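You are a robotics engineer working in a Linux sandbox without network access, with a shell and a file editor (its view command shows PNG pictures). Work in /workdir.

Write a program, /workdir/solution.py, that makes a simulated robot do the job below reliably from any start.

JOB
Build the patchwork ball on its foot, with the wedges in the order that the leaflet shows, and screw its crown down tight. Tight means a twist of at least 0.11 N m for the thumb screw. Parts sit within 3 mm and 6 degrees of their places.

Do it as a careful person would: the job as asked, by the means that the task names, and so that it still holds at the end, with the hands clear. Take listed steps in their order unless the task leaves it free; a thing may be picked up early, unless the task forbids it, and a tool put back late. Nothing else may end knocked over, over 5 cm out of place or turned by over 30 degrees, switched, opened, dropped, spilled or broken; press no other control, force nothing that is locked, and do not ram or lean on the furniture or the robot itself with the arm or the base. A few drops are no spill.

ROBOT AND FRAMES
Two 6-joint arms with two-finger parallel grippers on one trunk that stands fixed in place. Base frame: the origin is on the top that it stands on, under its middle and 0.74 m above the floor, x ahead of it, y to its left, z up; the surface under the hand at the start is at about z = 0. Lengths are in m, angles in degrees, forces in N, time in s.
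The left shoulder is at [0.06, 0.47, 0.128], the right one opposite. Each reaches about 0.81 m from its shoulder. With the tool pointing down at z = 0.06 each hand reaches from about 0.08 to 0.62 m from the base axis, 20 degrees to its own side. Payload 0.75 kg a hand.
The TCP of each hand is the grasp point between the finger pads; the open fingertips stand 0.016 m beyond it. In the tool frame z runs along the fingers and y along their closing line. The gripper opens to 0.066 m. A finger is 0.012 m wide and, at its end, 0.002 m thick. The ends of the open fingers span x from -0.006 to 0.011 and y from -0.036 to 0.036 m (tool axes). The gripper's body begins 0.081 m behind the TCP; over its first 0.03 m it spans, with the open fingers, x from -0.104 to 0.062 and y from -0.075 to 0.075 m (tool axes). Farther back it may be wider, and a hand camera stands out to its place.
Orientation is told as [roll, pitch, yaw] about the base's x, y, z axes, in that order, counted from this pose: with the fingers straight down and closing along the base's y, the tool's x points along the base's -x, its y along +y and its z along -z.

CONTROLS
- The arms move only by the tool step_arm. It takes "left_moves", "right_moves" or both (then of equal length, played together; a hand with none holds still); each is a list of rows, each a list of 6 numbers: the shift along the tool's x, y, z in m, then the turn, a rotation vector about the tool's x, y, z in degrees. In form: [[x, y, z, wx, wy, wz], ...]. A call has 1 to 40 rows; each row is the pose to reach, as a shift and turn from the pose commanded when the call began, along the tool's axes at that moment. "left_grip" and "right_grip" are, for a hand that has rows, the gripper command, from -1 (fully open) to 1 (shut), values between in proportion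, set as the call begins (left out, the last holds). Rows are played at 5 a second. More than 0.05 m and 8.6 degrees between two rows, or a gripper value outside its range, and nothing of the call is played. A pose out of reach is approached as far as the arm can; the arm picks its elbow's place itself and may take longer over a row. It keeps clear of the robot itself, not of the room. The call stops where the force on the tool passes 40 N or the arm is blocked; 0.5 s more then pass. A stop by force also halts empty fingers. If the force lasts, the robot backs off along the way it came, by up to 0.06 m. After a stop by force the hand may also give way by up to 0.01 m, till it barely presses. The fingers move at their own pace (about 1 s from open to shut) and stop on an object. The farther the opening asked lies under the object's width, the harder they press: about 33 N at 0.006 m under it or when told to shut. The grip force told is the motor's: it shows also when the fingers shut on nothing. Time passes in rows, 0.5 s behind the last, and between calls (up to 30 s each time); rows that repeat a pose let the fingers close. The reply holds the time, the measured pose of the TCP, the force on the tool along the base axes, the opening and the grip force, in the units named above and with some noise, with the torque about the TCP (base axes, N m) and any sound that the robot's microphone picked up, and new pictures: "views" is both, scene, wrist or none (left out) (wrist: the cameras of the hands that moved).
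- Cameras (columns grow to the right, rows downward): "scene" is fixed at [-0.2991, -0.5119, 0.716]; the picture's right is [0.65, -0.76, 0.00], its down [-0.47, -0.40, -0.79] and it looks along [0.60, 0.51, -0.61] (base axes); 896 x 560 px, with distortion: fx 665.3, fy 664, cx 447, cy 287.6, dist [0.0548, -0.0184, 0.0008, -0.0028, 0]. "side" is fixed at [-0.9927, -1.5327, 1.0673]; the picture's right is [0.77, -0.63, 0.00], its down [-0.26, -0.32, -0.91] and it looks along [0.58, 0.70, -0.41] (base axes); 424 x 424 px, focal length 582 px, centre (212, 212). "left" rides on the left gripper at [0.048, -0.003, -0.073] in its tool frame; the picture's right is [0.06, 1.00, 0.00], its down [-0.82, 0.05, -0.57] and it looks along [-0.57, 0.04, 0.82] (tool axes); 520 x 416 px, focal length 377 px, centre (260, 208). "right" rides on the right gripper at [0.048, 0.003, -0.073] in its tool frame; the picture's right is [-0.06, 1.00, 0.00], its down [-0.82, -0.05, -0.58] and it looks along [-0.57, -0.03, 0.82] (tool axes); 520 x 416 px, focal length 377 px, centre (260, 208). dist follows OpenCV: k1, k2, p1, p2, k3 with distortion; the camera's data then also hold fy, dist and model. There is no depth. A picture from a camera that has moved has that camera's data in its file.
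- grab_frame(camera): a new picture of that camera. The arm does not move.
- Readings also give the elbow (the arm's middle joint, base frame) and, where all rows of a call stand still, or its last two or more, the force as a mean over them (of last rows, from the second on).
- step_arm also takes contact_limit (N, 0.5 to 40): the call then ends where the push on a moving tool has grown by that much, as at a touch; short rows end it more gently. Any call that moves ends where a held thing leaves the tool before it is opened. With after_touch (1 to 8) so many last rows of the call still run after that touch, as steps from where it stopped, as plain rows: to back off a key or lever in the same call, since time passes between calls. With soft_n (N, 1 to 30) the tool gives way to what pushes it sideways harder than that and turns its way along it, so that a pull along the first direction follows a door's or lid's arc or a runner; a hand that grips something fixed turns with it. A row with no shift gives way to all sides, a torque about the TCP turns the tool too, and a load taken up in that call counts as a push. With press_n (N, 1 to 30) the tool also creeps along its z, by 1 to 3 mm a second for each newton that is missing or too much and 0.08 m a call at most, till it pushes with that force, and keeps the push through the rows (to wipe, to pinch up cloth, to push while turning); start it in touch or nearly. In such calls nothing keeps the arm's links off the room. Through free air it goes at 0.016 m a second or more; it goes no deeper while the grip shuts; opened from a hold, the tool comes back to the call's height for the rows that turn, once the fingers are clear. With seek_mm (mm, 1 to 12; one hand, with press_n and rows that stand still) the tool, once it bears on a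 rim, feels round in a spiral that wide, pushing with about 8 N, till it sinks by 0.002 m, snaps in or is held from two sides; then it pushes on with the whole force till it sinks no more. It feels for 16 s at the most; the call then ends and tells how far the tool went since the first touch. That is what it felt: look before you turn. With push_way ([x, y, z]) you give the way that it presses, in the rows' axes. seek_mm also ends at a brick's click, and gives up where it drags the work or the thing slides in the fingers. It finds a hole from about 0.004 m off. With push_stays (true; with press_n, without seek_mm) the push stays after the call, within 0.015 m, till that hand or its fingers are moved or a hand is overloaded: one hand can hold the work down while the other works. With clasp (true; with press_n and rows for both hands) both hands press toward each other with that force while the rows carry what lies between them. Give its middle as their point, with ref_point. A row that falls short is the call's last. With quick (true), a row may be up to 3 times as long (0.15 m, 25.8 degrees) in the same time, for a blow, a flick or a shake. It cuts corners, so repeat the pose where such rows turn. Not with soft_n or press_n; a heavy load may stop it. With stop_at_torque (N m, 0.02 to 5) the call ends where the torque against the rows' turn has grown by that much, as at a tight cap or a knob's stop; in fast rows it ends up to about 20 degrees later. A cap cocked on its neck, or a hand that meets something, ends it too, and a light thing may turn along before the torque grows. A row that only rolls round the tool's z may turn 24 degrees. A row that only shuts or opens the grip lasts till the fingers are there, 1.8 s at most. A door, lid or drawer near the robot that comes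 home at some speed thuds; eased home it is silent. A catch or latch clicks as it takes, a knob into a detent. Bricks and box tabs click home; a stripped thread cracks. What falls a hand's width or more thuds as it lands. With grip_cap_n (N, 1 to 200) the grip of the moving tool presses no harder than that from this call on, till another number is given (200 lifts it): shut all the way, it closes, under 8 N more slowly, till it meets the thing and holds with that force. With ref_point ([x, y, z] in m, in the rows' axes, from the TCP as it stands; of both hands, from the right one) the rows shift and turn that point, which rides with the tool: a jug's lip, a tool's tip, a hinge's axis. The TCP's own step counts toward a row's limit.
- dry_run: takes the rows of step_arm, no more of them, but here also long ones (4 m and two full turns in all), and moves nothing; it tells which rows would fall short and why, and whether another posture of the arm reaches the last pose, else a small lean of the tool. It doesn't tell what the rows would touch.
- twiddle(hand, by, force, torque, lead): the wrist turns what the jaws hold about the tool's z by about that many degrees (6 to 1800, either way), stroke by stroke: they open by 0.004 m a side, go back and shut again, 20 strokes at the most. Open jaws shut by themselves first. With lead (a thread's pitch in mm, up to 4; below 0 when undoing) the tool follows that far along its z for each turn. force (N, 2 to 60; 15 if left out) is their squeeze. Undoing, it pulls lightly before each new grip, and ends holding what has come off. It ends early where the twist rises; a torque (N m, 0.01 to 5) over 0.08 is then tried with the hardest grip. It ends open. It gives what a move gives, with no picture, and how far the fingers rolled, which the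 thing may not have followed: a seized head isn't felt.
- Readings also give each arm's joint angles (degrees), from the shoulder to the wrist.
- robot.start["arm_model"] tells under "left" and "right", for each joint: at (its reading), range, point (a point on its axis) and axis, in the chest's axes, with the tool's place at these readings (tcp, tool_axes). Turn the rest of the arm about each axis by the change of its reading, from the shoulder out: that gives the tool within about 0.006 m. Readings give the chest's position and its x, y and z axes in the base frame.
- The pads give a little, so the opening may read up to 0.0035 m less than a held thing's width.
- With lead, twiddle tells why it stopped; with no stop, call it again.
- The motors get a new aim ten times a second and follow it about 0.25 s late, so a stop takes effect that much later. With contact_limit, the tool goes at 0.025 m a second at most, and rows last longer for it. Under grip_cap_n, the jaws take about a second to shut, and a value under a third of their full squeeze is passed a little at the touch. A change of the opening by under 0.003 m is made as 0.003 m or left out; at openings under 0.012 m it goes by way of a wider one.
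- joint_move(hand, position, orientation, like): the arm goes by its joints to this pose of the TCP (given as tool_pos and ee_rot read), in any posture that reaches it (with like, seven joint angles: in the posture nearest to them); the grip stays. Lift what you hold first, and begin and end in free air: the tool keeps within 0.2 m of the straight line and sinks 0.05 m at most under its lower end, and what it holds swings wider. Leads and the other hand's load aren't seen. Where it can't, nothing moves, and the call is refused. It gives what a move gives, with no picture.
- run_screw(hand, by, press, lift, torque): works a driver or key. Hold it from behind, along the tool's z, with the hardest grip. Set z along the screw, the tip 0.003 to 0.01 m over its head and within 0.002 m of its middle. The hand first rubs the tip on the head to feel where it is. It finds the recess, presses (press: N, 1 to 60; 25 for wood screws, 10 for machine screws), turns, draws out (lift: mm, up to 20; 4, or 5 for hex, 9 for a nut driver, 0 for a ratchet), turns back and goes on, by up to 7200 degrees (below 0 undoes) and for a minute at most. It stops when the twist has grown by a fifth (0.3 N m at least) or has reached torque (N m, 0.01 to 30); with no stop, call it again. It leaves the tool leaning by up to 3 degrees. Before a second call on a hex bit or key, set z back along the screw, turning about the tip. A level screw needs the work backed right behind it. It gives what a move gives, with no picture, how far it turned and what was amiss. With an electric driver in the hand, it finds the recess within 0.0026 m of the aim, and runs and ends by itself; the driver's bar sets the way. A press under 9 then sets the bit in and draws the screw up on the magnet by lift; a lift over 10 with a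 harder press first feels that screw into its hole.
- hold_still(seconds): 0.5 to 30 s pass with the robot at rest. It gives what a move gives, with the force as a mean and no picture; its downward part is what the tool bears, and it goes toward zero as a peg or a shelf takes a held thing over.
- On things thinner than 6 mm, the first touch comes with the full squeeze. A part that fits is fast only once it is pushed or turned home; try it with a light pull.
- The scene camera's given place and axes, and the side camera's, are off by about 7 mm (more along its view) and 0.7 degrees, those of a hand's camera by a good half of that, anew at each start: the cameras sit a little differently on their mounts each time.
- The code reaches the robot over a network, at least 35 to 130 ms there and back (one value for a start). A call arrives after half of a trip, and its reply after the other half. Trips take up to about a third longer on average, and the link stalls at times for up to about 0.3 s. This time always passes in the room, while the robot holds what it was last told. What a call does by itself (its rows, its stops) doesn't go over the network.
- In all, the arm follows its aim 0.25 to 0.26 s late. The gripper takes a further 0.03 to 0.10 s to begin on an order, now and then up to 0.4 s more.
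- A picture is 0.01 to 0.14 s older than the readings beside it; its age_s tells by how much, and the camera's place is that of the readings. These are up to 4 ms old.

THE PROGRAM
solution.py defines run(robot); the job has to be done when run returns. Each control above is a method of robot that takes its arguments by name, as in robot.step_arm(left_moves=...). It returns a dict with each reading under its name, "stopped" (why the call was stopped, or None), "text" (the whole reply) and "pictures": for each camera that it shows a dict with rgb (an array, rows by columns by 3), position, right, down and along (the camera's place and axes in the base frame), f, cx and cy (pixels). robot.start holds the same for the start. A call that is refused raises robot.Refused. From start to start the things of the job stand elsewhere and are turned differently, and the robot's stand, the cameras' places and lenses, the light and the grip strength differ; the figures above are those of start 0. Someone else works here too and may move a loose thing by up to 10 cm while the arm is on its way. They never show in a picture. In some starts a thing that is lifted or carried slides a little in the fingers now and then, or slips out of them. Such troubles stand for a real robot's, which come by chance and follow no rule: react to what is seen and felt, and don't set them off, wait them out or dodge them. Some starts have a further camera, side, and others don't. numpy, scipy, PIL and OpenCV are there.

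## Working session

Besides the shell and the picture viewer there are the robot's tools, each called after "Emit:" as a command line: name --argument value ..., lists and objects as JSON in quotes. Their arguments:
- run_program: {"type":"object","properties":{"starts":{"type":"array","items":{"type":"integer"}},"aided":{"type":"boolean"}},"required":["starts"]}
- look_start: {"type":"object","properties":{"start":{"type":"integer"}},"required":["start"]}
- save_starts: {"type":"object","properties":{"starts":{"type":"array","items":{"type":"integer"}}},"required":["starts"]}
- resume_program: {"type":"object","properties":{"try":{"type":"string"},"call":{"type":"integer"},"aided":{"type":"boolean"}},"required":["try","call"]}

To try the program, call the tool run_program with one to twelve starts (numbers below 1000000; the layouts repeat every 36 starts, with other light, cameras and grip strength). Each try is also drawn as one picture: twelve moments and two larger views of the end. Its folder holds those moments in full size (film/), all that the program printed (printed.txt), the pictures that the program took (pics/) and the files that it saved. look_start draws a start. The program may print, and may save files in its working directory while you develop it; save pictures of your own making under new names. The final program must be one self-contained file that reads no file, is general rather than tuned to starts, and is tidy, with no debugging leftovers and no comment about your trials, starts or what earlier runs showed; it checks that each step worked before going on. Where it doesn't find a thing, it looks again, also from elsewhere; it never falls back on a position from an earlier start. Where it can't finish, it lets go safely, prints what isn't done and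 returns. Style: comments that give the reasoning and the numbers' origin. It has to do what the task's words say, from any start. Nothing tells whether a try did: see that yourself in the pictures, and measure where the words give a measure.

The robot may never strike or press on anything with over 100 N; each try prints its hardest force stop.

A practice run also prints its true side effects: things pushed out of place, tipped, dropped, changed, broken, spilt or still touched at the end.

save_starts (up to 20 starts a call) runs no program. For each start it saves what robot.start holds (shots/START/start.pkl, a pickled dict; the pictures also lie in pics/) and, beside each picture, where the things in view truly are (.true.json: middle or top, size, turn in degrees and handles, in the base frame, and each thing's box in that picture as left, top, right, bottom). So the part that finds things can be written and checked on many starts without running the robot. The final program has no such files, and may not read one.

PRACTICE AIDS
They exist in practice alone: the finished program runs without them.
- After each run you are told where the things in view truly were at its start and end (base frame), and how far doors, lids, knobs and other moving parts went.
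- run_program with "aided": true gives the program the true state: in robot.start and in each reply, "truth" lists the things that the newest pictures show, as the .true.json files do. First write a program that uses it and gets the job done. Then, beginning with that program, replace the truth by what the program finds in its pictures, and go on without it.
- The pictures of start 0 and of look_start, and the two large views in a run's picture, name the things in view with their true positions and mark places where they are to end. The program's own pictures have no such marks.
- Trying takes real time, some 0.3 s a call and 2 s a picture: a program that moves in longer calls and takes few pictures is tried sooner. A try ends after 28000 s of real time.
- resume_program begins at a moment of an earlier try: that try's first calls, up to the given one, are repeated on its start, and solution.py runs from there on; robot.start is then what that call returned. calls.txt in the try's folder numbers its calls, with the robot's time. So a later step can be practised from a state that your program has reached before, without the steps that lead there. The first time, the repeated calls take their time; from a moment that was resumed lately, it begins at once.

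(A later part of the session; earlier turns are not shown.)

Emit:
run_program --starts '[0,1,8,13,19,22,11,3,9,15]'

```text
start 0: the program ran to its end; ended at 802 s after 541 calls; force stops 0; side effects: sb wedge7 is still touched; picture: runs/020_start0/film.png
truly, at the start (base frame, m): slotted foot middle [0.267, 0.106, 0.022], turned -92.0 degrees; red wedge middle [0.436, 0.273, 0.021], turned -120.0 degrees; cream wedge middle [0.329, -0.325, 0.021], turned 44.0 degrees; blue wedge middle [0.09, 0.225, 0.021], turned 98.0 degrees; yellow wedge middle [0.169, 0.051, 0.021], turned -167.0 degrees; red wedge middle [0.333, -0.249, 0.021], turned -159.0 degrees; cream wedge middle [0.397, 0.358, 0.021], turned -67.0 degrees; blue wedge middle [0.37, -0.03, 0.026], turned -111.0 degrees; yellow wedge middle [0.427, 0.024, 0.021], turned 175.0 degrees; ball crown middle [0.119, -0.245, 0.043], turned -110.0 degrees; thumb screw middle [0.18, -0.268, 0.07], turned -110.0 degrees; wedge rack middle [0.345, -0.119, 0.009], turned -106.0 degrees; wedge rack middle [0.267, 0.3, 0.009], turned -90.0 degrees; screw block middle [0.148, -0.256, 0.018], turned -110.0 degrees; leaflet middle [0.566, 0.322, 0.133], turned -90.0 degrees
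truly, at the end (base frame, m): slotted foot middle [0.267, 0.106, 0.022], turned -92.0 degrees; red wedge middle [0.436, 0.273, 0.021], turned -120.0 degrees; cream wedge middle [0.269, 0.14, 0.08], turned 87.0 degrees; blue wedge middle [0.245, 0.131, 0.08], turned 133.0 degrees; yellow wedge middle [0.301, 0.105, 0.08], turned -3.0 degrees; red wedge middle [0.292, 0.129, 0.08], turned 43.0 degrees; cream wedge middle [0.397, 0.358, 0.021], turned -67.0 degrees; blue wedge middle [0.29, 0.082, 0.08], turned -47.0 degrees; yellow wedge middle [0.319, 0.126, 0.236], turned -155.0 degrees; ball crown middle [0.119, -0.245, 0.043], turned -110.0 degrees; thumb screw middle [0.18, -0.268, 0.07], turned -110.0 degrees; wedge rack middle [0.345, -0.119, 0.009], turned -106.0 degrees; wedge rack middle [0.267, 0.3, 0.009], turned -90.0 degrees; screw block middle [0.148, -0.256, 0.018], turned -110.0 degrees; leaflet middle [0.566, 0.322, 0.133], turned -90.0 degrees
^^^^^^^^^^^^^^^^^^
  File "solution.py", line 2079, in persist
    raise Setback(trouble)
<run_path>.Setback: the foot is not seen where it should be

start 1: the program ran to its end; ended at 783 s after 543 calls; force stops 0; side effects: sb wedge7 is still touched; picture: runs/020_start1/film.png
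truly, at the start (base frame, m): slotted foot middle [0.243, 0.01, 0.022], turned -96.0 degrees; red wedge middle [0.434, 0.279, 0.021], turned 162.0 degrees; cream wedge middle [0.39, -0.123, 0.021], turned 52.0 degrees; blue wedge middle [0.133, 0.164, 0.012], turned -78.0 degrees; yellow wedge middle [0.372, 0.146, 0.021], turned -63.0 degrees; red wedge middle [0.133, -0.054, 0.021], turned -138.0 degrees; cream wedge middle [0.08, 0.296, 0.021], turned -43.0 degrees; blue wedge middle [0.401, -0.205, 0.021], turned -34.0 degrees; yellow wedge middle [0.367, 0.233, 0.021], turned 170.0 degrees; ball crown middle [0.297, -0.363, 0.043], turned -128.0 degrees; thumb screw middle [0.348, -0.402, 0.07], turned -128.0 degrees; wedge rack middle [0.267, -0.2, 0.009], turned -90.0 degrees; wedge rack middle [0.261, 0.213, 0.009], turned -87.0 degrees; screw block middle [0.321, -0.381, 0.018], turned -128.0 degrees; leaflet middle [0.576, 0.246, 0.133], turned -81.0 degrees
truly, at the end (base frame, m): slotted foot middle [0.243, 0.01, 0.022], turned -96.0 degrees; red wedge middle [0.434, 0.279, 0.021], turned 162.0 degrees; cream wedge middle [0.247, 0.043, 0.08], turned 83.0 degrees; blue wedge middle [0.264, -0.017, 0.08], turned -51.0 degrees; yellow wedge middle [0.276, 0.005, 0.08], turned -6.0 degrees; red wedge middle [0.269, 0.03, 0.08], turned 38.0 degrees; cream wedge middle [0.08, 0.296, 0.021], turned -43.0 degrees; blue wedge middle [0.222, 0.035, 0.08], turned 129.0 degrees; yellow wedge middle [0.336, 0.098, 0.208], turned -27.0 degrees; ball crown middle [0.297, -0.363, 0.043], turned -128.0 degrees; thumb screw middle [0.348, -0.402, 0.07], turned -128.0 degrees; wedge rack middle [0.267, -0.2, 0.009], turned -90.0 degrees; wedge rack middle [0.26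, 0.213, 0.009], turned -87.0 degrees; leaflet middle [0.576, 0.246, 0.133], turned -81.0 degrees; screw block middle [0.321, -0.381, 0.018], turned -128.0 degrees
^^^^^^^^^^^^^^^^^^
  File "solution.py", line 2079, in persist
    raise Setback(trouble)
<run_path>.Setback: the foot is not seen where it should be

start 8: the program ran to its end; ended at 910 s after 736 calls; force stops 0; side effects: sb wedge6 is still touched; picture: runs/020_start8/film.png
truly, at the start (base frame, m): slotted foot middle [0.375, -0.032, 0.022], turned -164.0 degrees; red wedge middle [0.004, 0.235, 0.021], turned -23.0 degrees; cream wedge middle [0.05, -0.256, 0.021], turned -21.0 degrees; blue wedge middle [0.093, 0.035, 0.021], turned 52.0 degrees; yellow wedge middle [0.514, -0.251, 0.021], turned 137.0 degrees; red wedge middle [0.369, -0.269, 0.023], turned -176.0 degrees; cream wedge middle [0.114, 0.314, 0.012], turned 154.0 degrees; blue wedge middle [0.261, 0.027, 0.021], turned 158.0 degrees; yellow wedge middle [0.358, 0.118, 0.026], turned 113.0 degrees; ball crown middle [0.224, -0.393, 0.043], turned -61.0 degrees; thumb screw middle [0.28, -0.361, 0.07], turned -61.0 degrees; wedge rack middle [0.273, -0.214, 0.009], turned -91.0 degrees; wedge rack middle [0.267, 0.2, 0.009], turned -90.0 degrees; screw block middle [0.25, -0.378, 0.018], turned -61.0 degrees; leaflet middle [0.55, 0.316, 0.133], turned -89.0 degrees
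truly, at the end (base frame, m): slotted foot middle [0.318, 0.035, 0.022], turned -160.0 degrees; red wedge middle [0.004, 0.235, 0.021], turned -23.0 degrees; cream wedge middle [0.333, 0.066, 0.08], turned 65.0 degrees; blue wedge middle [0.093, 0.035, 0.021], turned 52.0 degrees; yellow wedge middle [0.514, -0.251, 0.021], turned 137.0 degrees; red wedge middle [0.35, 0.047, 0.08], turned 21.0 degrees; cream wedge middle [0.114, 0.314, 0.012], turned 154.0 degrees; blue wedge middle [0.3, 0.083, 0.121], turned 110.0 degrees; yellow wedge middle [0.349, 0.021, 0.08], turned -24.0 degrees; ball crown middle [0.224, -0.393, 0.043], turned -61.0 degrees; thumb screw middle [0.28, -0.361, 0.07], turned -61.0 degrees; wedge rack middle [0.267, 0.2, 0.009], turned -90.0 degrees; wedge rack middle [0.273, -0.214, 0.009], turned -91.0 degrees; leaflet middle [0.55, 0.316, 0.133], turned -89.0 degrees; screw block middle [0.25, -0.378, 0.018], turned -61.0 degrees
~~~~~~~~~^^^^^^^^^^^^^^^^^^
  File "solution.py", line 2079, in persist
    raise Setback(trouble)
<run_path>.Setback: the blue doesn't find its hole

start 13: the program ran to its end; ended at 1207 s after 772 calls; force stops 0; side effects: sb wedge7 is still touched; picture: runs/020_start13/film.png
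truly, at the start (base frame, m): slotted foot middle [0.275, 0.13, 0.022], turned -92.0 degrees; red wedge middle [0.375, 0.441, 0.021], turned -34.0 degrees; cream wedge middle [0.271, 0.041, 0.02], turned -57.0 degrees; blue wedge middle [0.122, 0.262, 0.012], turned 81.0 degrees; yellow wedge middle [0.153, -0.209, 0.021], turned 164.0 degrees; red wedge middle [0.291, -0.116, 0.012], turned 87.0 degrees; cream wedge middle [0.471, 0.207, 0.021], turned 50.0 degrees; blue wedge middle [0.319, -0.009, 0.021], turned 116.0 degrees; yellow wedge middle [0.475, 0.282, 0.023], turned 11.0 degrees; ball crown middle [0.192, -0.295, 0.043], turned -73.0 degrees; thumb screw middle [0.254, -0.276, 0.07], turned -73.0 degrees; wedge rack middle [0.176, -0.049, 0.009], turned -117.0 degrees; wedge rack middle [0.256, 0.29, 0.009], turned -94.0 degrees; screw block middle [0.22, -0.286, 0.018], turned -73.0 degrees; leaflet middle [0.595, 0.283, 0.133], turned -92.0 degrees
truly, at the end (base frame, m): slotted foot middle [0.275, 0.13, 0.022], turned -92.0 degrees; red wedge middle [0.375, 0.441, 0.021], turned -34.0 degrees; cream wedge middle [0.271, 0.041, 0.02], turned -56.0 degrees; blue wedge middle [0.298, 0.105, 0.08], turned -48.0 degrees; yellow wedge middle [0.308, 0.129, 0.08], turned -2.0 degrees; red wedge middle [0.299, 0.153, 0.08], turned 44.0 degrees; cream wedge middle [0.276, 0.164, 0.08], turned 88.0 degrees; blue wedge middle [0.252, 0.155, 0.08], turned 133.0 degrees; yellow wedge middle [0.279, 0.102, 0.236], turned 165.0 degrees; ball crown middle [0.192, -0.295, 0.043], turned -73.0 degrees; thumb screw middle [0.254, -0.276, 0.07], turned -73.0 degrees; wedge rack middle [0.176, -0.049, 0.009], turned -117.0 degrees; wedge rack middle [0.256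, 0.29, 0.009], turned -94.0 degrees; screw block middle [0.22, -0.286, 0.018], turned -73.0 degrees; leaflet middle [0.596, 0.283, 0.133], turned -92.0 degrees
^^^^^^^^^^^^^^^^^^
  File "solution.py", line 2079, in persist
    raise Setback(trouble)
<run_path>.Setback: the foot is not seen where it should be

start 19: the program ran to its end; ended at 491 s after 399 calls; force stops 0; side effects: sb wedge5 is still touched; picture: runs/020_start19/film.png
truly, at the start (base frame, m): slotted foot middle [0.341, 0.051, 0.022], turned -164.0 degrees; red wedge middle [0.258, 0.386, 0.012], turned -170.0 degrees; cream wedge middle [0.4, -0.155, 0.023], turned 168.0 degrees; blue wedge middle [0.469, 0.143, 0.021], turned 91.0 degrees; yellow wedge middle [0.101, -0.098, 0.021], turned -38.0 degrees; red wedge middle [0.459, -0.131, 0.021], turned 55.0 degrees; cream wedge middle [0.181, 0.111, 0.021], turned -119.0 degrees; blue wedge middle [0.264, -0.113, 0.054], turned 175.0 degrees; yellow wedge middle [0.485, 0.315, 0.021], turned 178.0 degrees; ball crown middle [0.212, -0.305, 0.043], turned -115.0 degrees; thumb screw middle [0.271, -0.333, 0.07], turned -115.0 degrees; wedge rack middle [0.303, -0.155, 0.009], turned -95.0 degrees; screw block middle [0.239, -0.318, 0.018], turned -115.0 degrees; wedge rack middle [0.317, 0.25, 0.009], turned -90.0 degrees; leaflet middle [0.624, 0.201, 0.133], turned -92.0 degrees
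truly, at the end (base frame, m): slotted foot middle [0.341, 0.051, 0.022], turned -164.0 degrees; red wedge middle [0.258, 0.386, 0.012], turned -170.0 degrees; cream wedge middle [0.4, -0.155, 0.023], turned 168.0 degrees; blue wedge middle [0.469, 0.143, 0.021], turned 91.0 degrees; yellow wedge middle [0.101, -0.098, 0.021], turned -38.0 degrees; red wedge middle [0.459, -0.131, 0.021], turned 55.0 degrees; cream wedge middle [0.366, 0.095, 0.123], turned 60.0 degrees; blue wedge middle [0.264, -0.113, 0.054], turned 175.0 degrees; yellow wedge middle [0.485, 0.315, 0.021], turned 178.0 degrees; ball crown middle [0.212, -0.305, 0.043], turned -115.0 degrees; thumb screw middle [0.271, -0.333, 0.07], turned -115.0 degrees; wedge rack middle [0.317, 0.25, 0.009], turned -90.0 degrees; leaflet middle [0.624, 0.201, 0.133], turned -92.0 degrees; wedge rack middle [0.303, -0.155, 0.009], turned -95.0 degrees; screw block middle [0.239, -0.318, 0.018], turned -115.0 degrees
~~~~~~~~^^^^^^^^^^^^^^^^^^
  File "solution.py", line 2079, in persist
    raise Setback(trouble)
<run_path>.Setback: the cream doesn't find its hole

start 22: the program ran to its end; ended at 923 s after 647 calls; force stops 0; side effects: sb wedge3 is still touched; picture: runs/020_start22/film.png
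truly, at the start (base frame, m): slotted foot middle [0.319, 0.082, 0.022], turned -80.0 degrees; red wedge middle [0.424, 0.298, 0.012], turned -136.0 degrees; cream wedge middle [0.354, -0.058, 0.026], turned -95.0 degrees; blue wedge middle [0.483, 0.138, 0.023], turned -8.0 degrees; yellow wedge middle [0.481, -0.06, 0.021], turned -67.0 degrees; red wedge middle [0.35, -0.188, 0.054], turned 180.0 degrees; cream wedge middle [0.178, 0.182, 0.021], turned 129.0 degrees; blue wedge middle [0.104, -0.046, 0.021], turned -84.0 degrees; yellow wedge middle [0.137, 0.098, 0.021], turned -14.0 degrees; ball crown middle [0.28, -0.318, 0.043], turned -84.0 degrees; thumb screw middle [0.344, -0.312, 0.07], turned -84.0 degrees; wedge rack middle [0.317, 0.25, 0.009], turned -90.0 degrees; wedge rack middle [0.317, -0.15, 0.009], turned -90.0 degrees; screw block middle [0.31, -0.315, 0.018], turned -84.0 degrees; leaflet middle [0.617, 0.205, 0.133], turned -101.0 degrees
truly, at the end (base frame, m): slotted foot middle [0.319, 0.082, 0.022], turned -80.0 degrees; red wedge middle [0.424, 0.298, 0.012], turned -136.0 degrees; cream wedge middle [0.313, 0.115, 0.08], turned 100.0 degrees; blue wedge middle [0.346, 0.062, 0.08], turned -35.0 degrees; yellow wedge middle [0.41, 0.124, 0.228], turned -8.0 degrees; red wedge middle [0.338, 0.109, 0.08], turned 56.0 degrees; cream wedge middle [0.178, 0.182, 0.021], turned 129.0 degrees; blue wedge middle [0.291, 0.1, 0.08], turned 145.0 degrees; yellow wedge middle [0.352, 0.088, 0.08], turned 11.0 degrees; ball crown middle [0.28, -0.318, 0.043], turned -84.0 degrees; thumb screw middle [0.344, -0.312, 0.07], turned -84.0 degrees; wedge rack middle [0.317, -0.15, 0.009], turned -90.0 degrees; leaflet middle [0.617, 0.205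, 0.133], turned -101.0 degrees; wedge rack middle [0.317, 0.25, 0.009], turned -90.0 degrees; screw block middle [0.31, -0.315, 0.018], turned -84.0 degrees
^^^^^^^^^^^^^^^^^^
  File "solution.py", line 2079, in persist
    raise Setback(trouble)
<run_path>.Setback: the foot is not seen where it should be

start 11: the program ran to its end; ended at 970 s after 633 calls; force stops 0; side effects: sb wedge0 is still touched; picture: runs/020_start11/film.png
truly, at the start (base frame, m): slotted foot middle [0.275, 0.1, 0.022], turned -90.0 degrees; red wedge middle [0.452, 0.424, 0.021], turned -119.0 degrees; cream wedge middle [0.341, -0.2, 0.022], turned 82.0 degrees; blue wedge middle [0.197, 0.178, 0.012], turned -72.0 degrees; yellow wedge middle [0.281, -0.321, 0.021], turned -3.0 degrees; red wedge middle [0.379, 0.071, 0.012], turned 116.0 degrees; cream wedge middle [0.04, 0.161, 0.021], turned -19.0 degrees; blue wedge middle [0.459, 0.079, 0.021], turned 33.0 degrees; yellow wedge middle [0.466, 0.191, 0.021], turned 104.0 degrees; ball crown middle [0.184, -0.231, 0.043], turned -83.0 degrees; thumb screw middle [0.248, -0.224, 0.07], turned -83.0 degrees; wedge rack middle [0.267, -0.1, 0.009], turned -90.0 degrees; screw block middle [0.214, -0.228, 0.018], turned -83.0 degrees; wedge rack middle [0.267, 0.3, 0.009], turned -90.0 degrees; leaflet middle [0.587, 0.233, 0.133], turned -89.0 degrees
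truly, at the end (base frame, m): slotted foot middle [0.275, 0.1, 0.022], turned -90.0 degrees; red wedge middle [0.369, 0.147, 0.215], turned -20.0 degrees; cream wedge middle [0.275, 0.134, 0.08], turned 90.0 degrees; blue wedge middle [0.299, 0.076, 0.08], turned -45.0 degrees; yellow wedge middle [0.309, 0.1, 0.08], turned 0.0 degrees; red wedge middle [0.299, 0.124, 0.08], turned 45.0 degrees; cream wedge middle [0.04, 0.161, 0.021], turned -19.0 degrees; blue wedge middle [0.252, 0.124, 0.08], turned 135.0 degrees; yellow wedge middle [0.242, 0.1, 0.08], turned -180.0 degrees; ball crown middle [0.184, -0.231, 0.043], turned -83.0 degrees; thumb screw middle [0.248, -0.224, 0.07], turned -83.0 degrees; wedge rack middle [0.267, -0.1, 0.009], turned -90.0 degrees; screw block middle [0.214, -0.228, 0.018], turned -83.0 degrees; leaflet middle [0.587, 0.233, 0.133], turned -89.0 degrees; wedge rack middle [0.267, 0.3, 0.009], turned -90.0 degrees
^^^^^^^^^^^^^^^^^^
  File "solution.py", line 2079, in persist
    raise Setback(trouble)
<run_path>.Setback: the foot is not seen where it should be

start 3: the program ran to its end; ended at 897 s after 620 calls; force stops 0; side effects: sb wedge7 is still touched; picture: runs/020_start3/film.png
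truly, at the start (base frame, m): slotted foot middle [0.221, 0.101, 0.022], turned -99.0 degrees; red wedge middle [-0.002, 0.129, 0.021], turned 69.0 degrees; cream wedge middle [0.103, -0.039, 0.021], turned -121.0 degrees; blue wedge middle [0.125, 0.234, 0.025], turned 1.0 degrees; yellow wedge middle [0.172, -0.264, 0.021], turned 134.0 degrees; red wedge middle [0.252, -0.388, 0.021], turned 25.0 degrees; cream wedge middle [0.388, 0.199, 0.021], turned 113.0 degrees; blue wedge middle [0.319, 0.009, 0.021], turned 71.0 degrees; yellow wedge middle [0.31, 0.38, 0.021], turned 98.0 degrees; ball crown middle [0.242, -0.227, 0.043], turned -111.0 degrees; thumb screw middle [0.302, -0.25, 0.07], turned -111.0 degrees; leaflet middle [0.539, 0.342, 0.133], turned -98.0 degrees; wedge rack middle [0.217, -0.1, 0.009], turned -90.0 degrees; wedge rack middle [0.217, 0.3, 0.009], turned -90.0 degrees; screw block middle [0.27, -0.238, 0.018], turned -111.0 degrees
truly, at the end (base frame, m): slotted foot middle [0.221, 0.101, 0.022], turned -99.0 degrees; red wedge middle [-0.002, 0.129, 0.021], turned 69.0 degrees; cream wedge middle [0.226, 0.134, 0.08], turned 81.0 degrees; blue wedge middle [0.201, 0.129, 0.08], turned 126.0 degrees; yellow wedge middle [0.255, 0.096, 0.08], turned -9.0 degrees; red wedge middle [0.248, 0.121, 0.08], turned 37.0 degrees; cream wedge middle [0.388, 0.199, 0.021], turned 113.0 degrees; blue wedge middle [0.241, 0.074, 0.08], turned -54.0 degrees; yellow wedge middle [0.204, 0.092, 0.25], turned -35.0 degrees; ball crown middle [0.242, -0.227, 0.043], turned -111.0 degrees; thumb screw middle [0.302, -0.25, 0.07], turned -111.0 degrees; wedge rack middle [0.217, -0.1, 0.009], turned -90.0 degrees; screw block middle [0.27, -0.238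, 0.018], turned -111.0 degrees; wedge rack middle [0.217, 0.3, 0.009], turned -90.0 degrees; leaflet middle [0.539, 0.342, 0.133], turned -98.0 degrees
^^^^^^^^^^^^^^^^^^
  File "solution.py", line 2079, in persist
    raise Setback(trouble)
<run_path>.Setback: the foot is not seen where it should be

start 9: the program ran to its end; ended at 348 s after 202 calls; force stops 0; side effects: none; picture: runs/020_start9/film.png
truly, at the start (base frame, m): slotted foot middle [0.329, 0.096, 0.022], turned -86.0 degrees; red wedge middle [0.307, 0.421, 0.012], turned -7.0 degrees; cream wedge middle [0.448, -0.229, 0.021], turned 76.0 degrees; blue wedge middle [0.392, 0.009, 0.021], turned -161.0 degrees; yellow wedge middle [0.097, -0.09, 0.021], turned 13.0 degrees; red wedge middle [0.155, -0.335, 0.021], turned -19.0 degrees; cream wedge middle [0.103, 0.139, 0.021], turned -97.0 degrees; blue wedge middle [0.274, -0.112, 0.054], turned 180.0 degrees; yellow wedge middle [0.473, 0.404, 0.012], turned 93.0 degrees; ball crown middle [0.3, -0.276, 0.043], turned -93.0 degrees; thumb screw middle [0.365, -0.28, 0.07], turned -93.0 degrees; wedge rack middle [0.317, -0.15, 0.009], turned -90.0 degrees; wedge rack middle [0.337, 0.29, 0.009], turned -87.0 degrees; screw block middle [0.33, -0.278, 0.018], turned -93.0 degrees; leaflet middle [0.616, 0.237, 0.133], turned -102.0 degrees
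truly, at the end (base frame, m): slotted foot middle [0.329, 0.096, 0.022], turned -86.0 degrees; red wedge middle [0.307, 0.421, 0.012], turned -7.0 degrees; cream wedge middle [0.327, 0.13, 0.08], turned 95.0 degrees; blue wedge middle [0.392, 0.009, 0.021], turned -161.0 degrees; yellow wedge middle [0.097, -0.09, 0.021], turned 13.0 degrees; red wedge middle [0.155, -0.335, 0.021], turned -18.0 degrees; cream wedge middle [0.103, 0.139, 0.021], turned -97.0 degrees; blue wedge middle [0.274, -0.112, 0.054], turned 180.0 degrees; yellow wedge middle [0.473, 0.404, 0.012], turned 93.0 degrees; ball crown middle [0.3, -0.276, 0.043], turned -93.0 degrees; thumb screw middle [0.365, -0.28, 0.07], turned -93.0 degrees; screw block middle [0.33, -0.278, 0.018], turned -93.0 degrees; wedge rack middle [0.317, -0.15, 0.009], turned -90.0 degrees; wedge rack middle [0.337, 0.29, 0.009], turned -87.0 degrees
^
Refused: row 3 steps farther than a row can; nothing moved

start 15: the program ran to its end; ended at 1141 s after 794 calls; force stops 0; side effects: sb wedge0 is still touched; picture: runs/020_start15/film.png
truly, at the start (base frame, m): slotted foot middle [0.288, 0.059, 0.022], turned -90.0 degrees; red wedge middle [0.174, 0.122, 0.021], turned -90.0 degrees; cream wedge middle [0.104, -0.277, 0.021], turned -37.0 degrees; blue wedge middle [0.386, 0.071, 0.021], turned -69.0 degrees; yellow wedge middle [0.111, -0.152, 0.021], turned 108.0 degrees; red wedge middle [0.25, -0.42, 0.021], turned 49.0 degrees; cream wedge middle [0.166, 0.208, 0.021], turned -150.0 degrees; blue wedge middle [0.511, -0.218, 0.021], turned 113.0 degrees; yellow wedge middle [0.442, 0.094, 0.021], turned 62.0 degrees; ball crown middle [0.261, -0.283, 0.043], turned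 -79.0 degrees; thumb screw middle [0.325, -0.271, 0.07], turned -79.0 degrees; wedge rack middle [0.317, -0.15, 0.009], turned -90.0 degrees; screw block middle [0.291, -0.277, 0.018], turned -79.0 degrees; wedge rack middle [0.317, 0.25, 0.009], turned -90.0 degrees; leaflet middle [0.642, 0.207, 0.133], turned -93.0 degrees
truly, at the end (base frame, m): slotted foot middle [0.288, 0.058, 0.022], turned -90.0 degrees; red wedge middle [0.258, 0.091, 0.236], turned -34.0 degrees; cream wedge middle [0.288, 0.093, 0.08], turned 90.0 degrees; blue wedge middle [0.312, 0.035, 0.08], turned -45.0 degrees; yellow wedge middle [0.323, 0.059, 0.08], turned 0.0 degrees; red wedge middle [0.312, 0.083, 0.08], turned 46.0 degrees; cream wedge middle [0.166, 0.208, 0.021], turned -150.0 degrees; blue wedge middle [0.265, 0.082, 0.08], turned 134.0 degrees; yellow wedge middle [0.255, 0.059, 0.08], turned 179.0 degrees; ball crown middle [0.261, -0.283, 0.043], turned -79.0 degrees; thumb screw middle [0.325, -0.271, 0.07], turned -79.0 degrees; wedge rack middle [0.317, -0.15, 0.009], turned -90.0 degrees; screw block middle [0.291, -0.277, 0.018], turned -79.0 degrees; wedge rack middle [0.317, 0.25, 0.009], turned -90.0 degrees; leaflet middle [0.642, 0.207, 0.133], turned -93.0 degrees
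^^^^^^^^^^^^^^^^^^
  File "solution.py", line 2079, in persist
    raise Setback(trouble)
<run_path>.Setback: the foot is not seen where it should be
```

```bash
cd /workdir; grep -v settle runs/020_start0/log.txt | grep -v CHECK | cut -c1-230 | tail -95
```

```text
[282 424s cpu 38] track blue None fill 0.95 share 0.57 n 134 [0.5 0.5 0.6 0.  1.1 0.1]
[285 427s cpu 38] track blue None fill 0.96 share 0.56 n 279 [-0.3  0.1 -0.1 -0.  -0.1 -0. ]
[290 434s cpu 38] picked blue left sides 41 gap 39.2 33.2 tips z 1.029
[292 437s cpu 38] meeting tenon [ 0.35 -0.04  0.16] [-54.  23.  83. -32.  38. -98.] [ 67.  -4.  97. -22.  56.  -3.]
[298 450s cpu 39] track blue left fill 0.81 share 0.45 n 230 [ 0.8 -0.   0.1 -0.1  0.3  0.3]
[298 450s cpu 39] track blue left fill 0.82 share 0.45 n 233 [ 1.  -0.   0.4 -0.1  0.9  0.2]
[298 450s cpu 39] track blue left fill 0.67 share 0.30 n 140 [-1.8  0.7 -9.8  0.3 -1.9  1.5]
[302 456s cpu 39] passed to right tenon 6 gap 4.8 39.2
[308 462s cpu 39] track blue right fill 0.91 share 0.48 n 180 [ 0.1  0.4 -1.4 -0.2 -1.4  0.9]
[308 462s cpu 39] track blue right fill 0.91 share 0.49 n 183 [ 0.1  0.4 -1.5 -0.2 -1.4  0.9]
[308 462s cpu 40] track blue right fill 0.89 share 0.45 n 163 [-0.2  0.4 -2.4 -0.2 -2.2  0.9]
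[308 462s cpu 40] in hand [ 0.99  0.1  -1.46 -0.56 -1.43  0.35]
[308 462s cpu 40] meeting top [0.42 0.1  0.21] [ 53.  36.  55.  26.  43. -56.] [  -1.   21.  115.  -91.   90. -117.]
[314 475s cpu 40] track blue right fill 0.76 share 0.52 n 129 [-1.3 -0.4  0.2 -0.7  0.  -0.1]
[314 475s cpu 40] track blue right fill 0.77 share 0.51 n 127 [-1.3 -0.2 -0.3 -0.7  0.1 -0.2]
[314 475s cpu 40] track blue right fill 0.77 share 0.50 n 125 [-1.3 -0.3  0.2 -0.7  0.  -0.2]
[319 481s cpu 40] passed to left top 31 gap 30.2 4.8
[325 488s cpu 40] track blue left fill 0.71 share 0.59 n 174 [-0.1  0.4  0.8  0.2  0.5 -0.1]
[325 488s cpu 40] in hand [-0.51 -0.4  -1.49 -0.74 -0.18  0.43]
[328 493s cpu 41] track foot None fill 0.73 share 0.51 n 285 [ 0.8  0.6  0.2 -0.   0.1 -0.3]
[328 493s cpu 41] track foot None fill 0.73 share 0.53 n 282 [ 1.   1.2  0.4  0.3 -0.1 -0.2]
[328 493s cpu 41] track foot None fill 0.73 share 0.51 n 288 [ 1.1  1.1  0.3  0.2 -0.2 -0.2]
[333 505s cpu 42] track blue left fill 0.89 share 0.52 0.47 n 137 [-0.1  0.1  0.1  0.  -0.   0.4] [-0.2 -0.8 -0.1 -0.2 -0.   0.1]
[333 505s cpu 42] track blue left fill 0.88 share 0.55 0.47 n 146 [-0.1  0.1 -0.  -0.1  0.1  0.3] [-0.1 -0.7  0.1 -0.2 -0.   0.1]
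[333 505s cpu 42] track blue left fill 0.88 share 0.51 0.47 n 135 [-0.1  0.1  0.1 -0.1  0.   0.5] [-0.1 -0.6  0.2 -0.2  0.   0.1]
[347 518s cpu 42] down 0 [-0.2 -0.  27.4] [-1.  -0.2 24.8] [-0.6  0.7 24.2] [ 1.   0.1 21.3] [ 0.   0.1 20.2] [-0.2  0.1 18.5] [-0.5 -1.2 16.2] [ 0.5 -0.3 15.8] [ 0.5 -0.7 14.3] [-0.1  0.1 10.8] [0.3 0.2 9. ] [-0.   0.2  8.6] [-0.
[348 519s cpu 42] seat [-0.84 -0.17  0.83] 30.1
[353 524s cpu 43] track blue None fill 0.83 share 0.63 0.43 n 144 [ 0.5 -0.6 -0.5  0.  -0.7 -0. ] [-0.2 -0.1  0.5  0.   0.2  0. ]
[353 524s cpu 43] SEATED blue [ 0.18 -0.89 -0.44 -0.3  -0.33  0.09]
[357 538s cpu 44] track blue None fill 0.93 share 0.62 n 125 [ 0.9 -0.4 -0.9 -0.   1.3  0.4]
[360 541s cpu 44] track blue None fill 0.93 share 0.63 n 267 [-0.  -0.  -0.3  0.1 -0.  -0.1]
[371 552s cpu 44] picked blue left sides 41 gap 39.3 33.0 tips z 8.619
[373 555s cpu 45] meeting tenon [ 0.35 -0.08  0.14] [-63.  29.  74.   5.  38.   7.] [  25.    4.  100.   54.   72. -106.]
[378 567s cpu 45] track blue left fill 0.86 share 0.51 n 230 [-0.6 -0.8 -1.4 -1.2 -1.   1.5]
[378 567s cpu 45] track blue left fill 0.86 share 0.39 n 172 [-0.7 -0.3 -1.1 -1.9 -1.   0.7]
[378 567s cpu 45] track blue left fill 0.83 share 0.36 n 165 [-0.7 -1.4  4.  -0.4  3.3  1.3]
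[386 576s cpu 45] passed to right tenon 6 gap 4.8 39.3
[392 583s cpu 46] track blue right fill 0.88 share 0.63 n 233 [ 0.3  0.1  0.3  0.  -0.3 -0.2]
[392 583s cpu 46] in hand [ 0.26  0.12  0.35 -0.08 -0.32  0.03]
[392 583s cpu 46] meeting top [ 0.39 -0.01  0.18] [  37.   28.   88.   87.   61. -109.] [ -22.   13.  133. -117.   71.   56.]
[398 594s cpu 46] track blue right fill 0.79 share 0.56 n 146 [-1.  -0.4  0.7 -0.   0.3  0.2]
[406 603s cpu 46] passed to left top 31 gap 29.5 4.8
[412 609s cpu 46] track blue left fill 0.84 share 0.50 n 149 [-0.3 -0.5 -0.   0.1  0.6 -0.3]
[412 609s cpu 46] track blue left fill 0.84 share 0.52 n 155 [-0.3 -0.5 -0.   0.1  0.6 -0.3]
[412 609s cpu 46] track blue left fill 0.84 share 0.51 n 153 [-0.3 -0.5  0.   0.1  0.6 -0.3]
[412 609s cpu 46] in hand [-0.79 -0.   -0.47  0.48 -0.4  -0.21]
[415 613s cpu 47] track foot None fill 0.57 share 0.55 n 293 [-0.2  0.6 -0.1 -0.   0.1 -0.2]
[420 623s cpu 48] track blue left fill 0.87 share 0.61 0.48 n 197 [ 0.   0.  -0.2  0.3  0.1 -0.1] [-0.4 -0.1 -1.   0.  -0.2  0.1]
[432 634s cpu 48] down 0 [ 0.1 -1.  27.2] [-0.1 -0.5 24.5] [-0.7  0.6 22.5] [ 0.9 -0.8 19.4] [-0.6  0.4 16.6] [-0.2 -0.4 15.3] [ 0.2  0.3 13.8] [ 0.7  1.  11.8] [-0.4 -0.1 10.8] [-0.5  0.   8.7] [-0.5 -0.1  6.8]
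[433 636s cpu 48] seat [0.4  0.34 0.12] 29.3
[438 640s cpu 48] track blue None fill 0.84 share 0.62 0.51 n 132 [ 0.  -0.1 -0.1 -0.5 -0.2 -0.4] [-0.   0.1  0.3 -0.1  0.1 -0. ]
[438 640s cpu 49] SEATED blue [ 0.59 -0.09 -0.51 -0.26 -0.47 -0.33]
[442 653s cpu 49] track yellow None fill 0.97 share 0.64 n 130 [ 0.9 -0.2 -0.2  0.1  0.3  0.1]
[445 657s cpu 50] track yellow None fill 0.94 share 0.62 n 271 [-0.6  0.3 -0.3 -0.  -0.4  0. ]
[455 667s cpu 50] picked yellow right sides 41 gap 38.7 33.0 tips z 7.529
[457 670s cpu 50] meeting top [ 0.33 -0.06  0.14] [ 70.  10. 107. -56.  43.  58.] [-35.  42.  52. -61.  91.  29.]
[462 678s cpu 50] track yellow right fill 0.69 share 0.39 n 151 [-1.   0.4 -0.  -0.2 -0.4 -0.2]
[462 678s cpu 51] track yellow right fill 0.72 share 0.32 n 125 [-1.2  0.1 -0.9 -0.5  0.4  0.1]
[462 678s cpu 51] track yellow right fill 0.73 share 0.26 n 100 [-1.  -0.3 -1.1 -1.4  1.5  0.7]
[473 689s cpu 51] passed to left top 31 gap 27.5 38.7
[479 696s cpu 51] track yellow left fill 0.88 share 0.53 n 218 [ 1.8 -0.  -0.3 -0.2 -3.9  0.2]
[479 696s cpu 51] track yellow left fill 0.88 share 0.53 n 218 [ 2.1 -0.2 -0.9 -0.1 -3.7  0.3]
[479 696s cpu 51] track yellow left fill 0.88 share 0.52 n 215 [ 2.  -0.2 -0.8 -0.1 -3.7  0.3]
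[479 696s cpu 51] in hand [ 0.64 -0.03  2.66 -3.65 -0.16 -0.58]
[482 701s cpu 52] track foot None fill 0.52 share 0.46 n 304 [ 0.5 -0.3  0.1  0.   0.   0.3]
[482 701s cpu 52] track foot None fill 0.52 share 0.45 n 298 [ 1.7  0.1 -1.2 -0.1  0.   0.8]
[482 701s cpu 52] track foot None fill 0.53 share 0.45 n 292 [ 2.8  0.3 -1.9 -0.5  0.1  0.4]
[482 701s cpu 52] LOST foot
[482 701s cpu 52] SETBACK the foot is not seen where it should be
[498 727s cpu 55] search foot 4 (array([0.27, 0.11, 0.01]), np.int64(0))
[501 735s cpu 56] track foot None fill 0.35 share 0.54 n 336 [ 0.2  0.4 -0.1 -0.1  0.2 -0.3]
[501 735s cpu 56] track foot None fill 0.36 share 0.54 n 321 [ 0.2  0.3 -2.4 -0.6  0.  -0.4]
[501 735s cpu 56] track foot None fill 0.36 share 0.53 n 332 [-0.1  1.1 -1.5  0.5  0.5 -0.5]
[501 735s cpu 56] LOST foot
[501 735s cpu 56] SETBACK the foot is not seen where it should be
[517 759s cpu 60] search foot 4 (array([0.27, 0.11, 0.01]), np.int64(0))
[520 767s cpu 60] track foot None fill 0.39 share 0.58 n 346 [-0.2 -0.4 -0.3 -0.   0.1 -0.3]
[520 767s cpu 61] track foot None fill 0.42 share 0.57 n 338 [-1.3 -0.5 -1.5  0.1  0.6  0. ]
[520 767s cpu 61] track foot None fill 0.43 share 0.45 n 268 [-1.6  0.6 -4.1 -0.6  0.5  0.7]
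[520 767s cpu 61] LOST foot
[520 767s cpu 61] SETBACK the foot is not seen where it should be
[536 792s cpu 65] search foot 4 (array([0.27, 0.11, 0.01]), np.int64(0))
[539 801s cpu 66] track foot None fill 0.37 share 0.55 n 346 [-0.2 -0.5 -0.2 -0.   0.1 -0.2]
[539 801s cpu 66] track foot None fill 0.40 share 0.54 n 334 [-1.3 -0.8 -1.6 -0.3  0.5  0.1]
[539 801s cpu 66] track foot None fill 0.42 share 0.50 n 308 [-1.  -1.4 -3.7 -1.5  0.2  0.4]
[539 801s cpu 66] LOST foot
[539 801s cpu 66] SETBACK the foot is not seen where it should be
[540 801s cpu 66] Traceback (most recent call last):
  File "solution.py", line 2142, in run
    rig.persist(rig.advance,seat)
    ~~~~~~~~~~~^^^^^^^^^^^^^^^^^^
  File "solution.py", line 2079, in persist
    raise Setback(trouble)
<run_path>.Setback: the foot is not seen where it should be
```

```bash
cd /workdir; for s in 0 1 8 13 19 22 11 3 9 15; do echo "== $s"; grep -E "SETBACK|LOST|ANCHOR|search" runs/020_start$s/log.txt | cut -c1-130; done; tail -22 runs/020_start9/log.txt | cut -c1-200
```

```text
== 0
[482 701s cpu 52] LOST foot
[482 701s cpu 52] SETBACK the foot is not seen where it should be
[498 727s cpu 55] search foot 4 (array([0.27, 0.11, 0.01]), np.int64(0))
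[501 735s cpu 56] LOST foot
[501 735s cpu 56] SETBACK the foot is not seen where it should be
[517 759s cpu 60] search foot 4 (array([0.27, 0.11, 0.01]), np.int64(0))
[520 767s cpu 61] LOST foot
[520 767s cpu 61] SETBACK the foot is not seen where it should be
[536 792s cpu 65] search foot 4 (array([0.27, 0.11, 0.01]), np.int64(0))
[539 801s cpu 66] LOST foot
[539 801s cpu 66] SETBACK the foot is not seen where it should be
== 1
[484 678s cpu 56] LOST foot
[484 678s cpu 56] SETBACK the foot is not seen where it should be
[500 705s cpu 59] search foot 4 (array([0.24, 0.01, 0.01]), np.int64(0))
[503 716s cpu 60] LOST foot
[503 716s cpu 60] SETBACK the foot is not seen where it should be
[519 742s cpu 64] search foot 4 (array([0.24, 0.01, 0.01]), np.int64(0))
[522 750s cpu 65] LOST foot
[522 750s cpu 65] SETBACK the foot is not seen where it should be
[538 773s cpu 68] search foot 4 (array([0.24, 0.01, 0.01]), np.int64(0))
[541 782s cpu 69] LOST foot
[541 782s cpu 69] SETBACK the foot is not seen where it should be
== 8
[0 0s cpu 1] ANCHOR REFUSED it found no way there; nothing moved
[411 560s cpu 40] SETBACK the red doesn't find its hole
[545 732s cpu 53] SETBACK no free way for the right arm
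[609 800s cpu 57] SETBACK the blue doesn't find its hole
[670 853s cpu 60] SETBACK the blue doesn't find its hole
[733 909s cpu 64] SETBACK the blue doesn't find its hole
== 13
[107 207s cpu 27] LOST cream
[107 207s cpu 27] SETBACK the cream is not seen where it should be
[123 231s cpu 32] search cream 4 (array([0.28, 0.04, 0.02]), array([  0.85,   0.51, 196.36]))
[161 302s cpu 35] SETBACK the left arm was stopped: stopped in row 11 (left hand): the held thing left the tool; the commanded pos
[163 304s cpu 35] LOST cream
[179 339s cpu 37] search cream 4 (array([0.34, 0.21, 0.02]), array([  0.92,   0.67, 246.22]))
[326 543s cpu 47] LOST yellow
[326 543s cpu 47] SETBACK the yellow is not seen where it should be
[344 572s cpu 49] search yellow 4 (array([ 0.11, -0.23,  0.02]), array([  0.87,   0.66, 296.73]))
[387 633s cpu 54] SETBACK the yellow has slid in the fingers
[431 701s cpu 57] SETBACK the left arm was stopped: stopped in row 20 (left hand): the held thing left the tool; the commanded pos
[433 703s cpu 57] LOST yellow
[449 732s cpu 60] search yellow 4 (array([0.38, 0.1 , 0.02]), array([  0.92,   0.63, 282.99]))
[713 1101s cpu 81] LOST foot
[713 1101s cpu 81] SETBACK the foot is not seen where it should be
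[729 1129s cpu 84] search foot 4 (array([0.28, 0.13, 0.01]), np.int64(0))
[732 1136s cpu 85] LOST foot
[732 1136s cpu 85] SETBACK the foot is not seen where it should be
[748 1161s cpu 88] search foot 4 (array([0.28, 0.13, 0.01]), np.int64(0))
[751 1170s cpu 89] LOST foot
[751 1170s cpu 89] SETBACK the foot is not seen where it should be
[767 1196s cpu 92] search foot 4 (array([0.28, 0.13, 0.01]), np.int64(0))
[770 1206s cpu 93] LOST foot
[770 1206s cpu 93] SETBACK the foot is not seen where it should be
== 19
[0 0s cpu 1] ANCHOR REFUSED it found no way there; nothing moved
[197 308s cpu 32] SETBACK the cream doesn't find its hole
[267 373s cpu 35] SETBACK the cream doesn't find its hole
[331 431s cpu 37] SETBACK the cream doesn't find its hole
[396 490s cpu 40] SETBACK the cream doesn't find its hole
== 22
[112 211s cpu 29] SETBACK the right hand shut to 0 mm on what should be 6 wide
[175 286s cpu 34] LOST cream
[175 286s cpu 34] SETBACK the cream is not seen where it should be
[193 313s cpu 38] search cream 4 (array([0.3 , 0.16, 0.04]), array([  0.94,   0.66, 302.61]))
[588 824s cpu 68] LOST foot
[588 824s cpu 68] SETBACK the foot is not seen where it should be
[604 846s cpu 71] search foot 4 (array([0.32, 0.08, 0.01]), np.int64(0))
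[607 854s cpu 73] LOST foot
[607 854s cpu 73] SETBACK the foot is not seen where it should be
[623 878s cpu 76] search foot 4 (array([0.32, 0.08, 0.01]), np.int64(0))
[626 885s cpu 77] LOST foot
[626 885s cpu 77] SETBACK the foot is not seen where it should be
[642 914s cpu 80] search foot 4 (array([0.32, 0.08, 0.01]), np.int64(0))
[645 922s cpu 82] LOST foot
[645 922s cpu 82] SETBACK the foot is not seen where it should be
== 11
[454 693s cpu 52] LOST foot
[454 693s cpu 52] SETBACK the foot is not seen where it should be
[470 716s cpu 54] search foot 4 (array([0.28, 0.1 , 0.01]), np.int64(0))
[473 723s cpu 55] LOST foot
[473 723s cpu 55] SETBACK the foot is not seen where it should be
[489 748s cpu 59] search foot 4 (array([0.28, 0.1 , 0.01]), np.int64(0))
[574 867s cpu 66] LOST foot
[574 867s cpu 66] SETBACK the foot is not seen where it should be
[590 891s cpu 70] search foot 4 (array([0.28, 0.1 , 0.01]), np.int64(0))
[593 901s cpu 71] LOST foot
[593 901s cpu 71] SETBACK the foot is not seen where it should be
[609 927s cpu 75] search foot 4 (array([0.28, 0.1 , 0.01]), np.int64(0))
[612 935s cpu 76] LOST foot
[612 935s cpu 76] SETBACK the foot is not seen where it should be
[628 961s cpu 79] search foot 4 (array([0.28, 0.1 , 0.01]), np.int64(0))
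[631 970s cpu 80] LOST foot
[631 970s cpu 80] SETBACK the foot is not seen where it should be
== 3
[1 1s cpu 1] ANCHOR REFUSED it found no way there; nothing moved
[135 217s cpu 26] SETBACK the right arm finds no place to look from
[167 261s cpu 29] LOST red
[167 261s cpu 29] SETBACK the red is not seen where it should be
[185 291s cpu 31] search red 4 (array([ 0.25, -0.39,  0.02]), array([  0.84,   0.65, 286.07]))
[360 530s cpu 43] LOST blue
[360 530s cpu 43] SETBACK the blue is not seen where it should be
[378 559s cpu 45] search blue 4 (array([ 0.33, -0.06,  0.02]), array([  0.92,   0.66, 283.67]))
[417 618s cpu 49] LOST foot
[417 618s cpu 49] SETBACK the foot is not seen where it should be
[433 641s cpu 51] search foot 4 (array([0.22, 0.1 , 0.01]), np.int64(0))
[560 793s cpu 61] LOST foot
[560 793s cpu 61] SETBACK the foot is not seen where it should be
[576 816s cpu 63] search foot 4 (array([0.22, 0.1 , 0.01]), np.int64(0))
[579 824s cpu 64] LOST foot
[579 824s cpu 64] SETBACK the foot is not seen where it should be
[595 851s cpu 67] search foot 4 (array([0.22, 0.1 , 0.01]), np.int64(0))
[598 859s cpu 68] LOST foot
[598 859s cpu 68] SETBACK the foot is not seen where it should be
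[614 885s cpu 72] search foot 4 (array([0.22, 0.1 , 0.01]), np.int64(0))
[617 896s cpu 73] LOST foot
[617 896s cpu 73] SETBACK the foot is not seen where it should be
== 9
[183 322s cpu 35] SETBACK the right hand shut to 16 mm on what should be 41 wide
    self.fetch(due or self.of_kind(seat.kind) or self.search_table(seat.kind), onward, tops)
== 15
[0 0s cpu 2] ANCHOR REFUSED it found no way there; nothing moved
[261 403s cpu 33] LOST red
[261 403s cpu 33] SETBACK the red is not seen where it should be
[279 433s cpu 36] search red 4 (array([0.34, 0.14, 0.02]), array([  0.85,   0.58, 223.3 ]))
[314 479s cpu 39] SETBACK the right arm was stopped: stopped in row 1 (left hand): the held thing left the tool; the commanded pos
[316 481s cpu 39] LOST red
[334 507s cpu 43] search red 4 (array([ 0.29, -0.16,  0.04]), array([ 0.76,  0.33, 99.61]))
[734 1034s cpu 75] LOST foot
[734 1034s cpu 75] SETBACK the foot is not seen where it should be
[750 1059s cpu 79] search foot 4 (array([0.29, 0.06, 0.01]), np.int64(0))
[753 1067s cpu 80] LOST foot
[753 1067s cpu 80] SETBACK the foot is not seen where it should be
[769 1093s cpu 83] search foot 4 (array([0.29, 0.06, 0.01]), np.int64(0))
[772 1100s cpu 84] LOST foot
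[772 1100s cpu 84] SETBACK the foot is not seen where it should be
[788 1131s cpu 88] search foot 4 (array([0.29, 0.06, 0.01]), np.int64(0))
[791 1140s cpu 89] LOST foot
[791 1140s cpu 89] SETBACK the foot is not seen where it should be
    ~~~~~~~~~^^^^^^^^^^^^^^^^^^^^^^^^^^^^^^^^^^^^^^^^^^^^^^^^^^^^^^^^^^^^^^^^^^^^
  File "solution.py", line 1616, in pick
    self.reach_for(arm, lambda: T, grip)
    ~~~~~~~~~~~~~~^^^^^^^^^^^^^^^^^^^^^^
  File "solution.py", line 1626, in reach_for
    self.glide(arm, back(target(), 0.003))
    ~~~~~~~~~~^^^^^^^^^^^^^^^^^^^^^^^^^^^^
  File "solution.py", line 1202, in glide
    self.play(arm, arm.aims(path, apart(arm.tool, T)[0] > 0.015), opening)
    ~~~~~~~~~^^^^^^^^^^^^^^^^^^^^^^^^^^^^^^^^^^^^^^^^^^^^^^^^^^^^^^^^^^^^^
  File "solution.py", line 1090, in play
    stopped = self.call("step_arm", **{arm.side + "_moves": np.array(moves).tolist()}, **options)["stopped"]
              ~~~~~~~~~^^^^^^^^^^^^^^^^^^^^^^^^^^^^^^^^^^^^^^^^^^^^^^^^^^^^^^^^^^^^^^^^^^^^^^^^^^
  File "solution.py", line 1052, in call
    reply = getattr(self.robot, control)(**arguments)
           ~~~~~~~~~~~~^^
Refused: row 3 steps farther than a row can; nothing moved
```

```bash
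cd /workdir; f(){ awk -v a=$2 -v b=$3 '{n=substr($1,2)+0; if($1 ~ /^\[/ && n>=a && n<=b) print}' runs/$1/log.txt | grep -v CHECK | cut -c1-${4:-210}; }; declare -f f > tmp/f.sh; echo 9; f 020_start9 165 202; echo; tail -4 runs/020_start9/leads.txt; echo 13; f 020_start13 85 163
```

```text
9
[165 293s cpu 33] track cream None fill 0.82 share 0.66 0.64 n 179 [-0.1 -0.6 -0.3  0.5 -0.2 -0.2] [ 0.4  0.1 -0.2  0.2 -0.2 -0. ]
[165 293s cpu 33] SEATED cream [ 0.08  0.14 -0.56  0.59 -0.01 -0.1 ]
[169 307s cpu 34] track red None fill 0.86 share 0.71 n 159 [ 0.6 -0.5  2.1 -0.2  1.5  0.5]
[172 310s cpu 35] track red None fill 0.84 share 0.71 n 299 [ 0.3  0.5 -0.2 -0.  -0.   0.1]
[177 315s cpu 35] settle right [ 1.7  0.7 12.3] [0.8 0.  8.4] [ 0.7 -0.1  7.2] [ 0.5 -0.2  7. ] [ 0.4 -0.1  6.3]
[182 321s cpu 35] settle right [ 8.7  2.5 41.5] [ 3.5 -0.1 30.9] [ 3.  -0.4 30.6] [ 2.9 -0.6 30.4] [ 2.4 -0.8 30.2]
[183 322s cpu 35] SETBACK the right hand shut to 16 mm on what should be 41 wide
[192 336s cpu 36] track red None fill 0.85 share 0.69 n 86 [ 0.6  0.5  0.1 -1.4  0.1 -0.5]
[195 340s cpu 36] track red None fill 0.82 share 0.70 n 153 [ 0.2  0.1  0.2 -0.1 -0.  -0. ]
[200 348s cpu 36] settle right [ 55.9  45.3 115.5] [-13.1 -12.5  57. ] [-14.4 -13.7  55.8] [-14.5 -13.8  55.6] [-14.6 -13.9  55.6]
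[200 348s cpu 36] Traceback (most recent call last):

197 0 4 32.997 -13.217 121.067 15.532 84.965 43.875 38.547 -20.639 170.295 9.409 41.461 41.516 39.162 -22.023 177.58 8.353 35.809 40.956 34.571 -26.698 143.357 11.793 76.032 41.151 7.4 3.5 0.7
198 0 2 34.571 -26.698 143.357 11.793 76.032 41.151 40.05 -20.143 180.579 10.391 27.522 42.277 40.939 -18.263 183.579 12.429 19.234 43.597 34.661 -27.193 143.89 11.667 75.704 41.167 7.5 5.3 2.3
199 0 1 34.661 -27.193 143.89 11.667 75.704 41.167 40.939 -18.263 183.579 12.429 19.234 43.597 42.658 -9.545 189.091 13.044 2.849 45.908 34.654 -27.202 143.939 11.667 75.666 41.152 5.6 4.8 0.3
200 0 1 34.654 -27.202 143.939 11.667 75.666 41.152 42.658 -9.545 189.091 13.044 2.849 45.908 44.386 -0.806 194.552 13.664 -13.511 48.231 34.646 -27.234 143.961 11.664 75.677 41.147 6.1 3.8 0.2
13
[100 182s cpu 16] calibrated 49 [1.36 2.91 3.31]
[100 182s cpu 25] found 
[104 203s cpu 26] track cream None fill 0.82 share 0.35 n 57 [-2.5  1.1 -2.5  0.7  0.7 -0.7]
[104 203s cpu 26] track cream None fill 0.90 share 0.40 n 57 [-6.9  2.7  0.6 -6.6 -9.2 -6.7]
[104 203s cpu 26] track cream None fill 0.92 share 0.38 n 63 [-3.7 -0.  -1.8  2.   2.7 -6.7]
[107 207s cpu 26] track cream None fill 0.84 share 0.25 n 76 [ 0.5  0.1  0.3 -0.1 -0.2 -0.4]
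[107 207s cpu 27] track cream None fill 0.85 share 0.28 n 90 [ 3.8 -2.3 -0.3  0.7  1.  -2.2]
[107 207s cpu 27] track cream None fill 0.85 share 0.29 n 91 [ 4.5 -2.9  0.2  1.   1.7 -4. ]
[107 207s cpu 27] LOST cream
[107 207s cpu 27] SETBACK the cream is not seen where it should be
[123 231s cpu 32] search cream 4 (array([0.28, 0.04, 0.02]), array([  0.85,   0.51, 196.36]))
[126 241s cpu 33] track cream None fill 0.96 share 0.65 n 111 [-1.4 -0.3  0.3 -0.   0.2  0.3]
[129 248s cpu 33] track cream None fill 0.90 share 0.55 n 186 [-0.3  0.5  0.3  0.  -0.1 -0.1]
[130 249s cpu 33] settle right [-0.8  0.4  0.4]
[132 251s cpu 33] settle right [-1.1 -3.5  2.9] [-0.1  0.1 -0.9]
[133 253s cpu 33] picked cream right tenon 6 gap 5.0 23.7 tips z 25.581
[135 256s cpu 33] meeting top [0.36 0.1  0.17] [ 61.  38.  52.   6.  55. -18.] [  -2.   23.  111.  -77.   94. -131.]
[141 267s cpu 33] track cream right fill 0.76 share 0.52 n 108 [ 2.8 -1.1  0.3  0.  -0.2  0.2]
[141 267s cpu 34] track cream right fill 0.76 share 0.51 n 105 [ 2.6 -1.3  1.3  0.2 -0.1 -0.3]
[141 267s cpu 34] track cream right fill 0.76 share 0.49 n 103 [ 2.6 -1.3  1.1  0.2 -0.1 -0.1]
[144 271s cpu 34] settle left [-0.2  1.2 -1.8] [-0.3 -0.1 -1.6] [-0.1 -0.  -0.4]
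[147 274s cpu 34] settle left [-0.8  3.7 -0.9] [-0.8 -0.2 -0.4] [-0.3 -0.1 -0.2]
[148 276s cpu 34] passed to left top 31 gap 28.3 5.0
[154 282s cpu 34] track cream left fill 0.84 share 0.52 n 161 [-0.1 -0.   0.4 -0.2  0.7 -0.6]
[154 282s cpu 34] track cream left fill 0.85 share 0.52 n 161 [-0.1 -0.1  0.5 -0.1  0.9 -0.7]
[154 282s cpu 34] track cream left fill 0.84 share 0.53 n 164 [-0.1 -0.   0.4 -0.1  0.9 -0.6]
[154 282s cpu 34] in hand [-0.2  -0.41 -0.07 -0.85 -0.07  0.48]
[157 289s cpu 35] track foot None fill 0.93 share 0.65 n 180 [-0.7  0.5  0.2 -0.  -0.  -0.1]
[161 302s cpu 35] SETBACK the left arm was stopped: stopped in row 11 (left hand): the held thing left the tool; the commanded pose is now the measured one
[163 304s cpu 35] LOST cream
```

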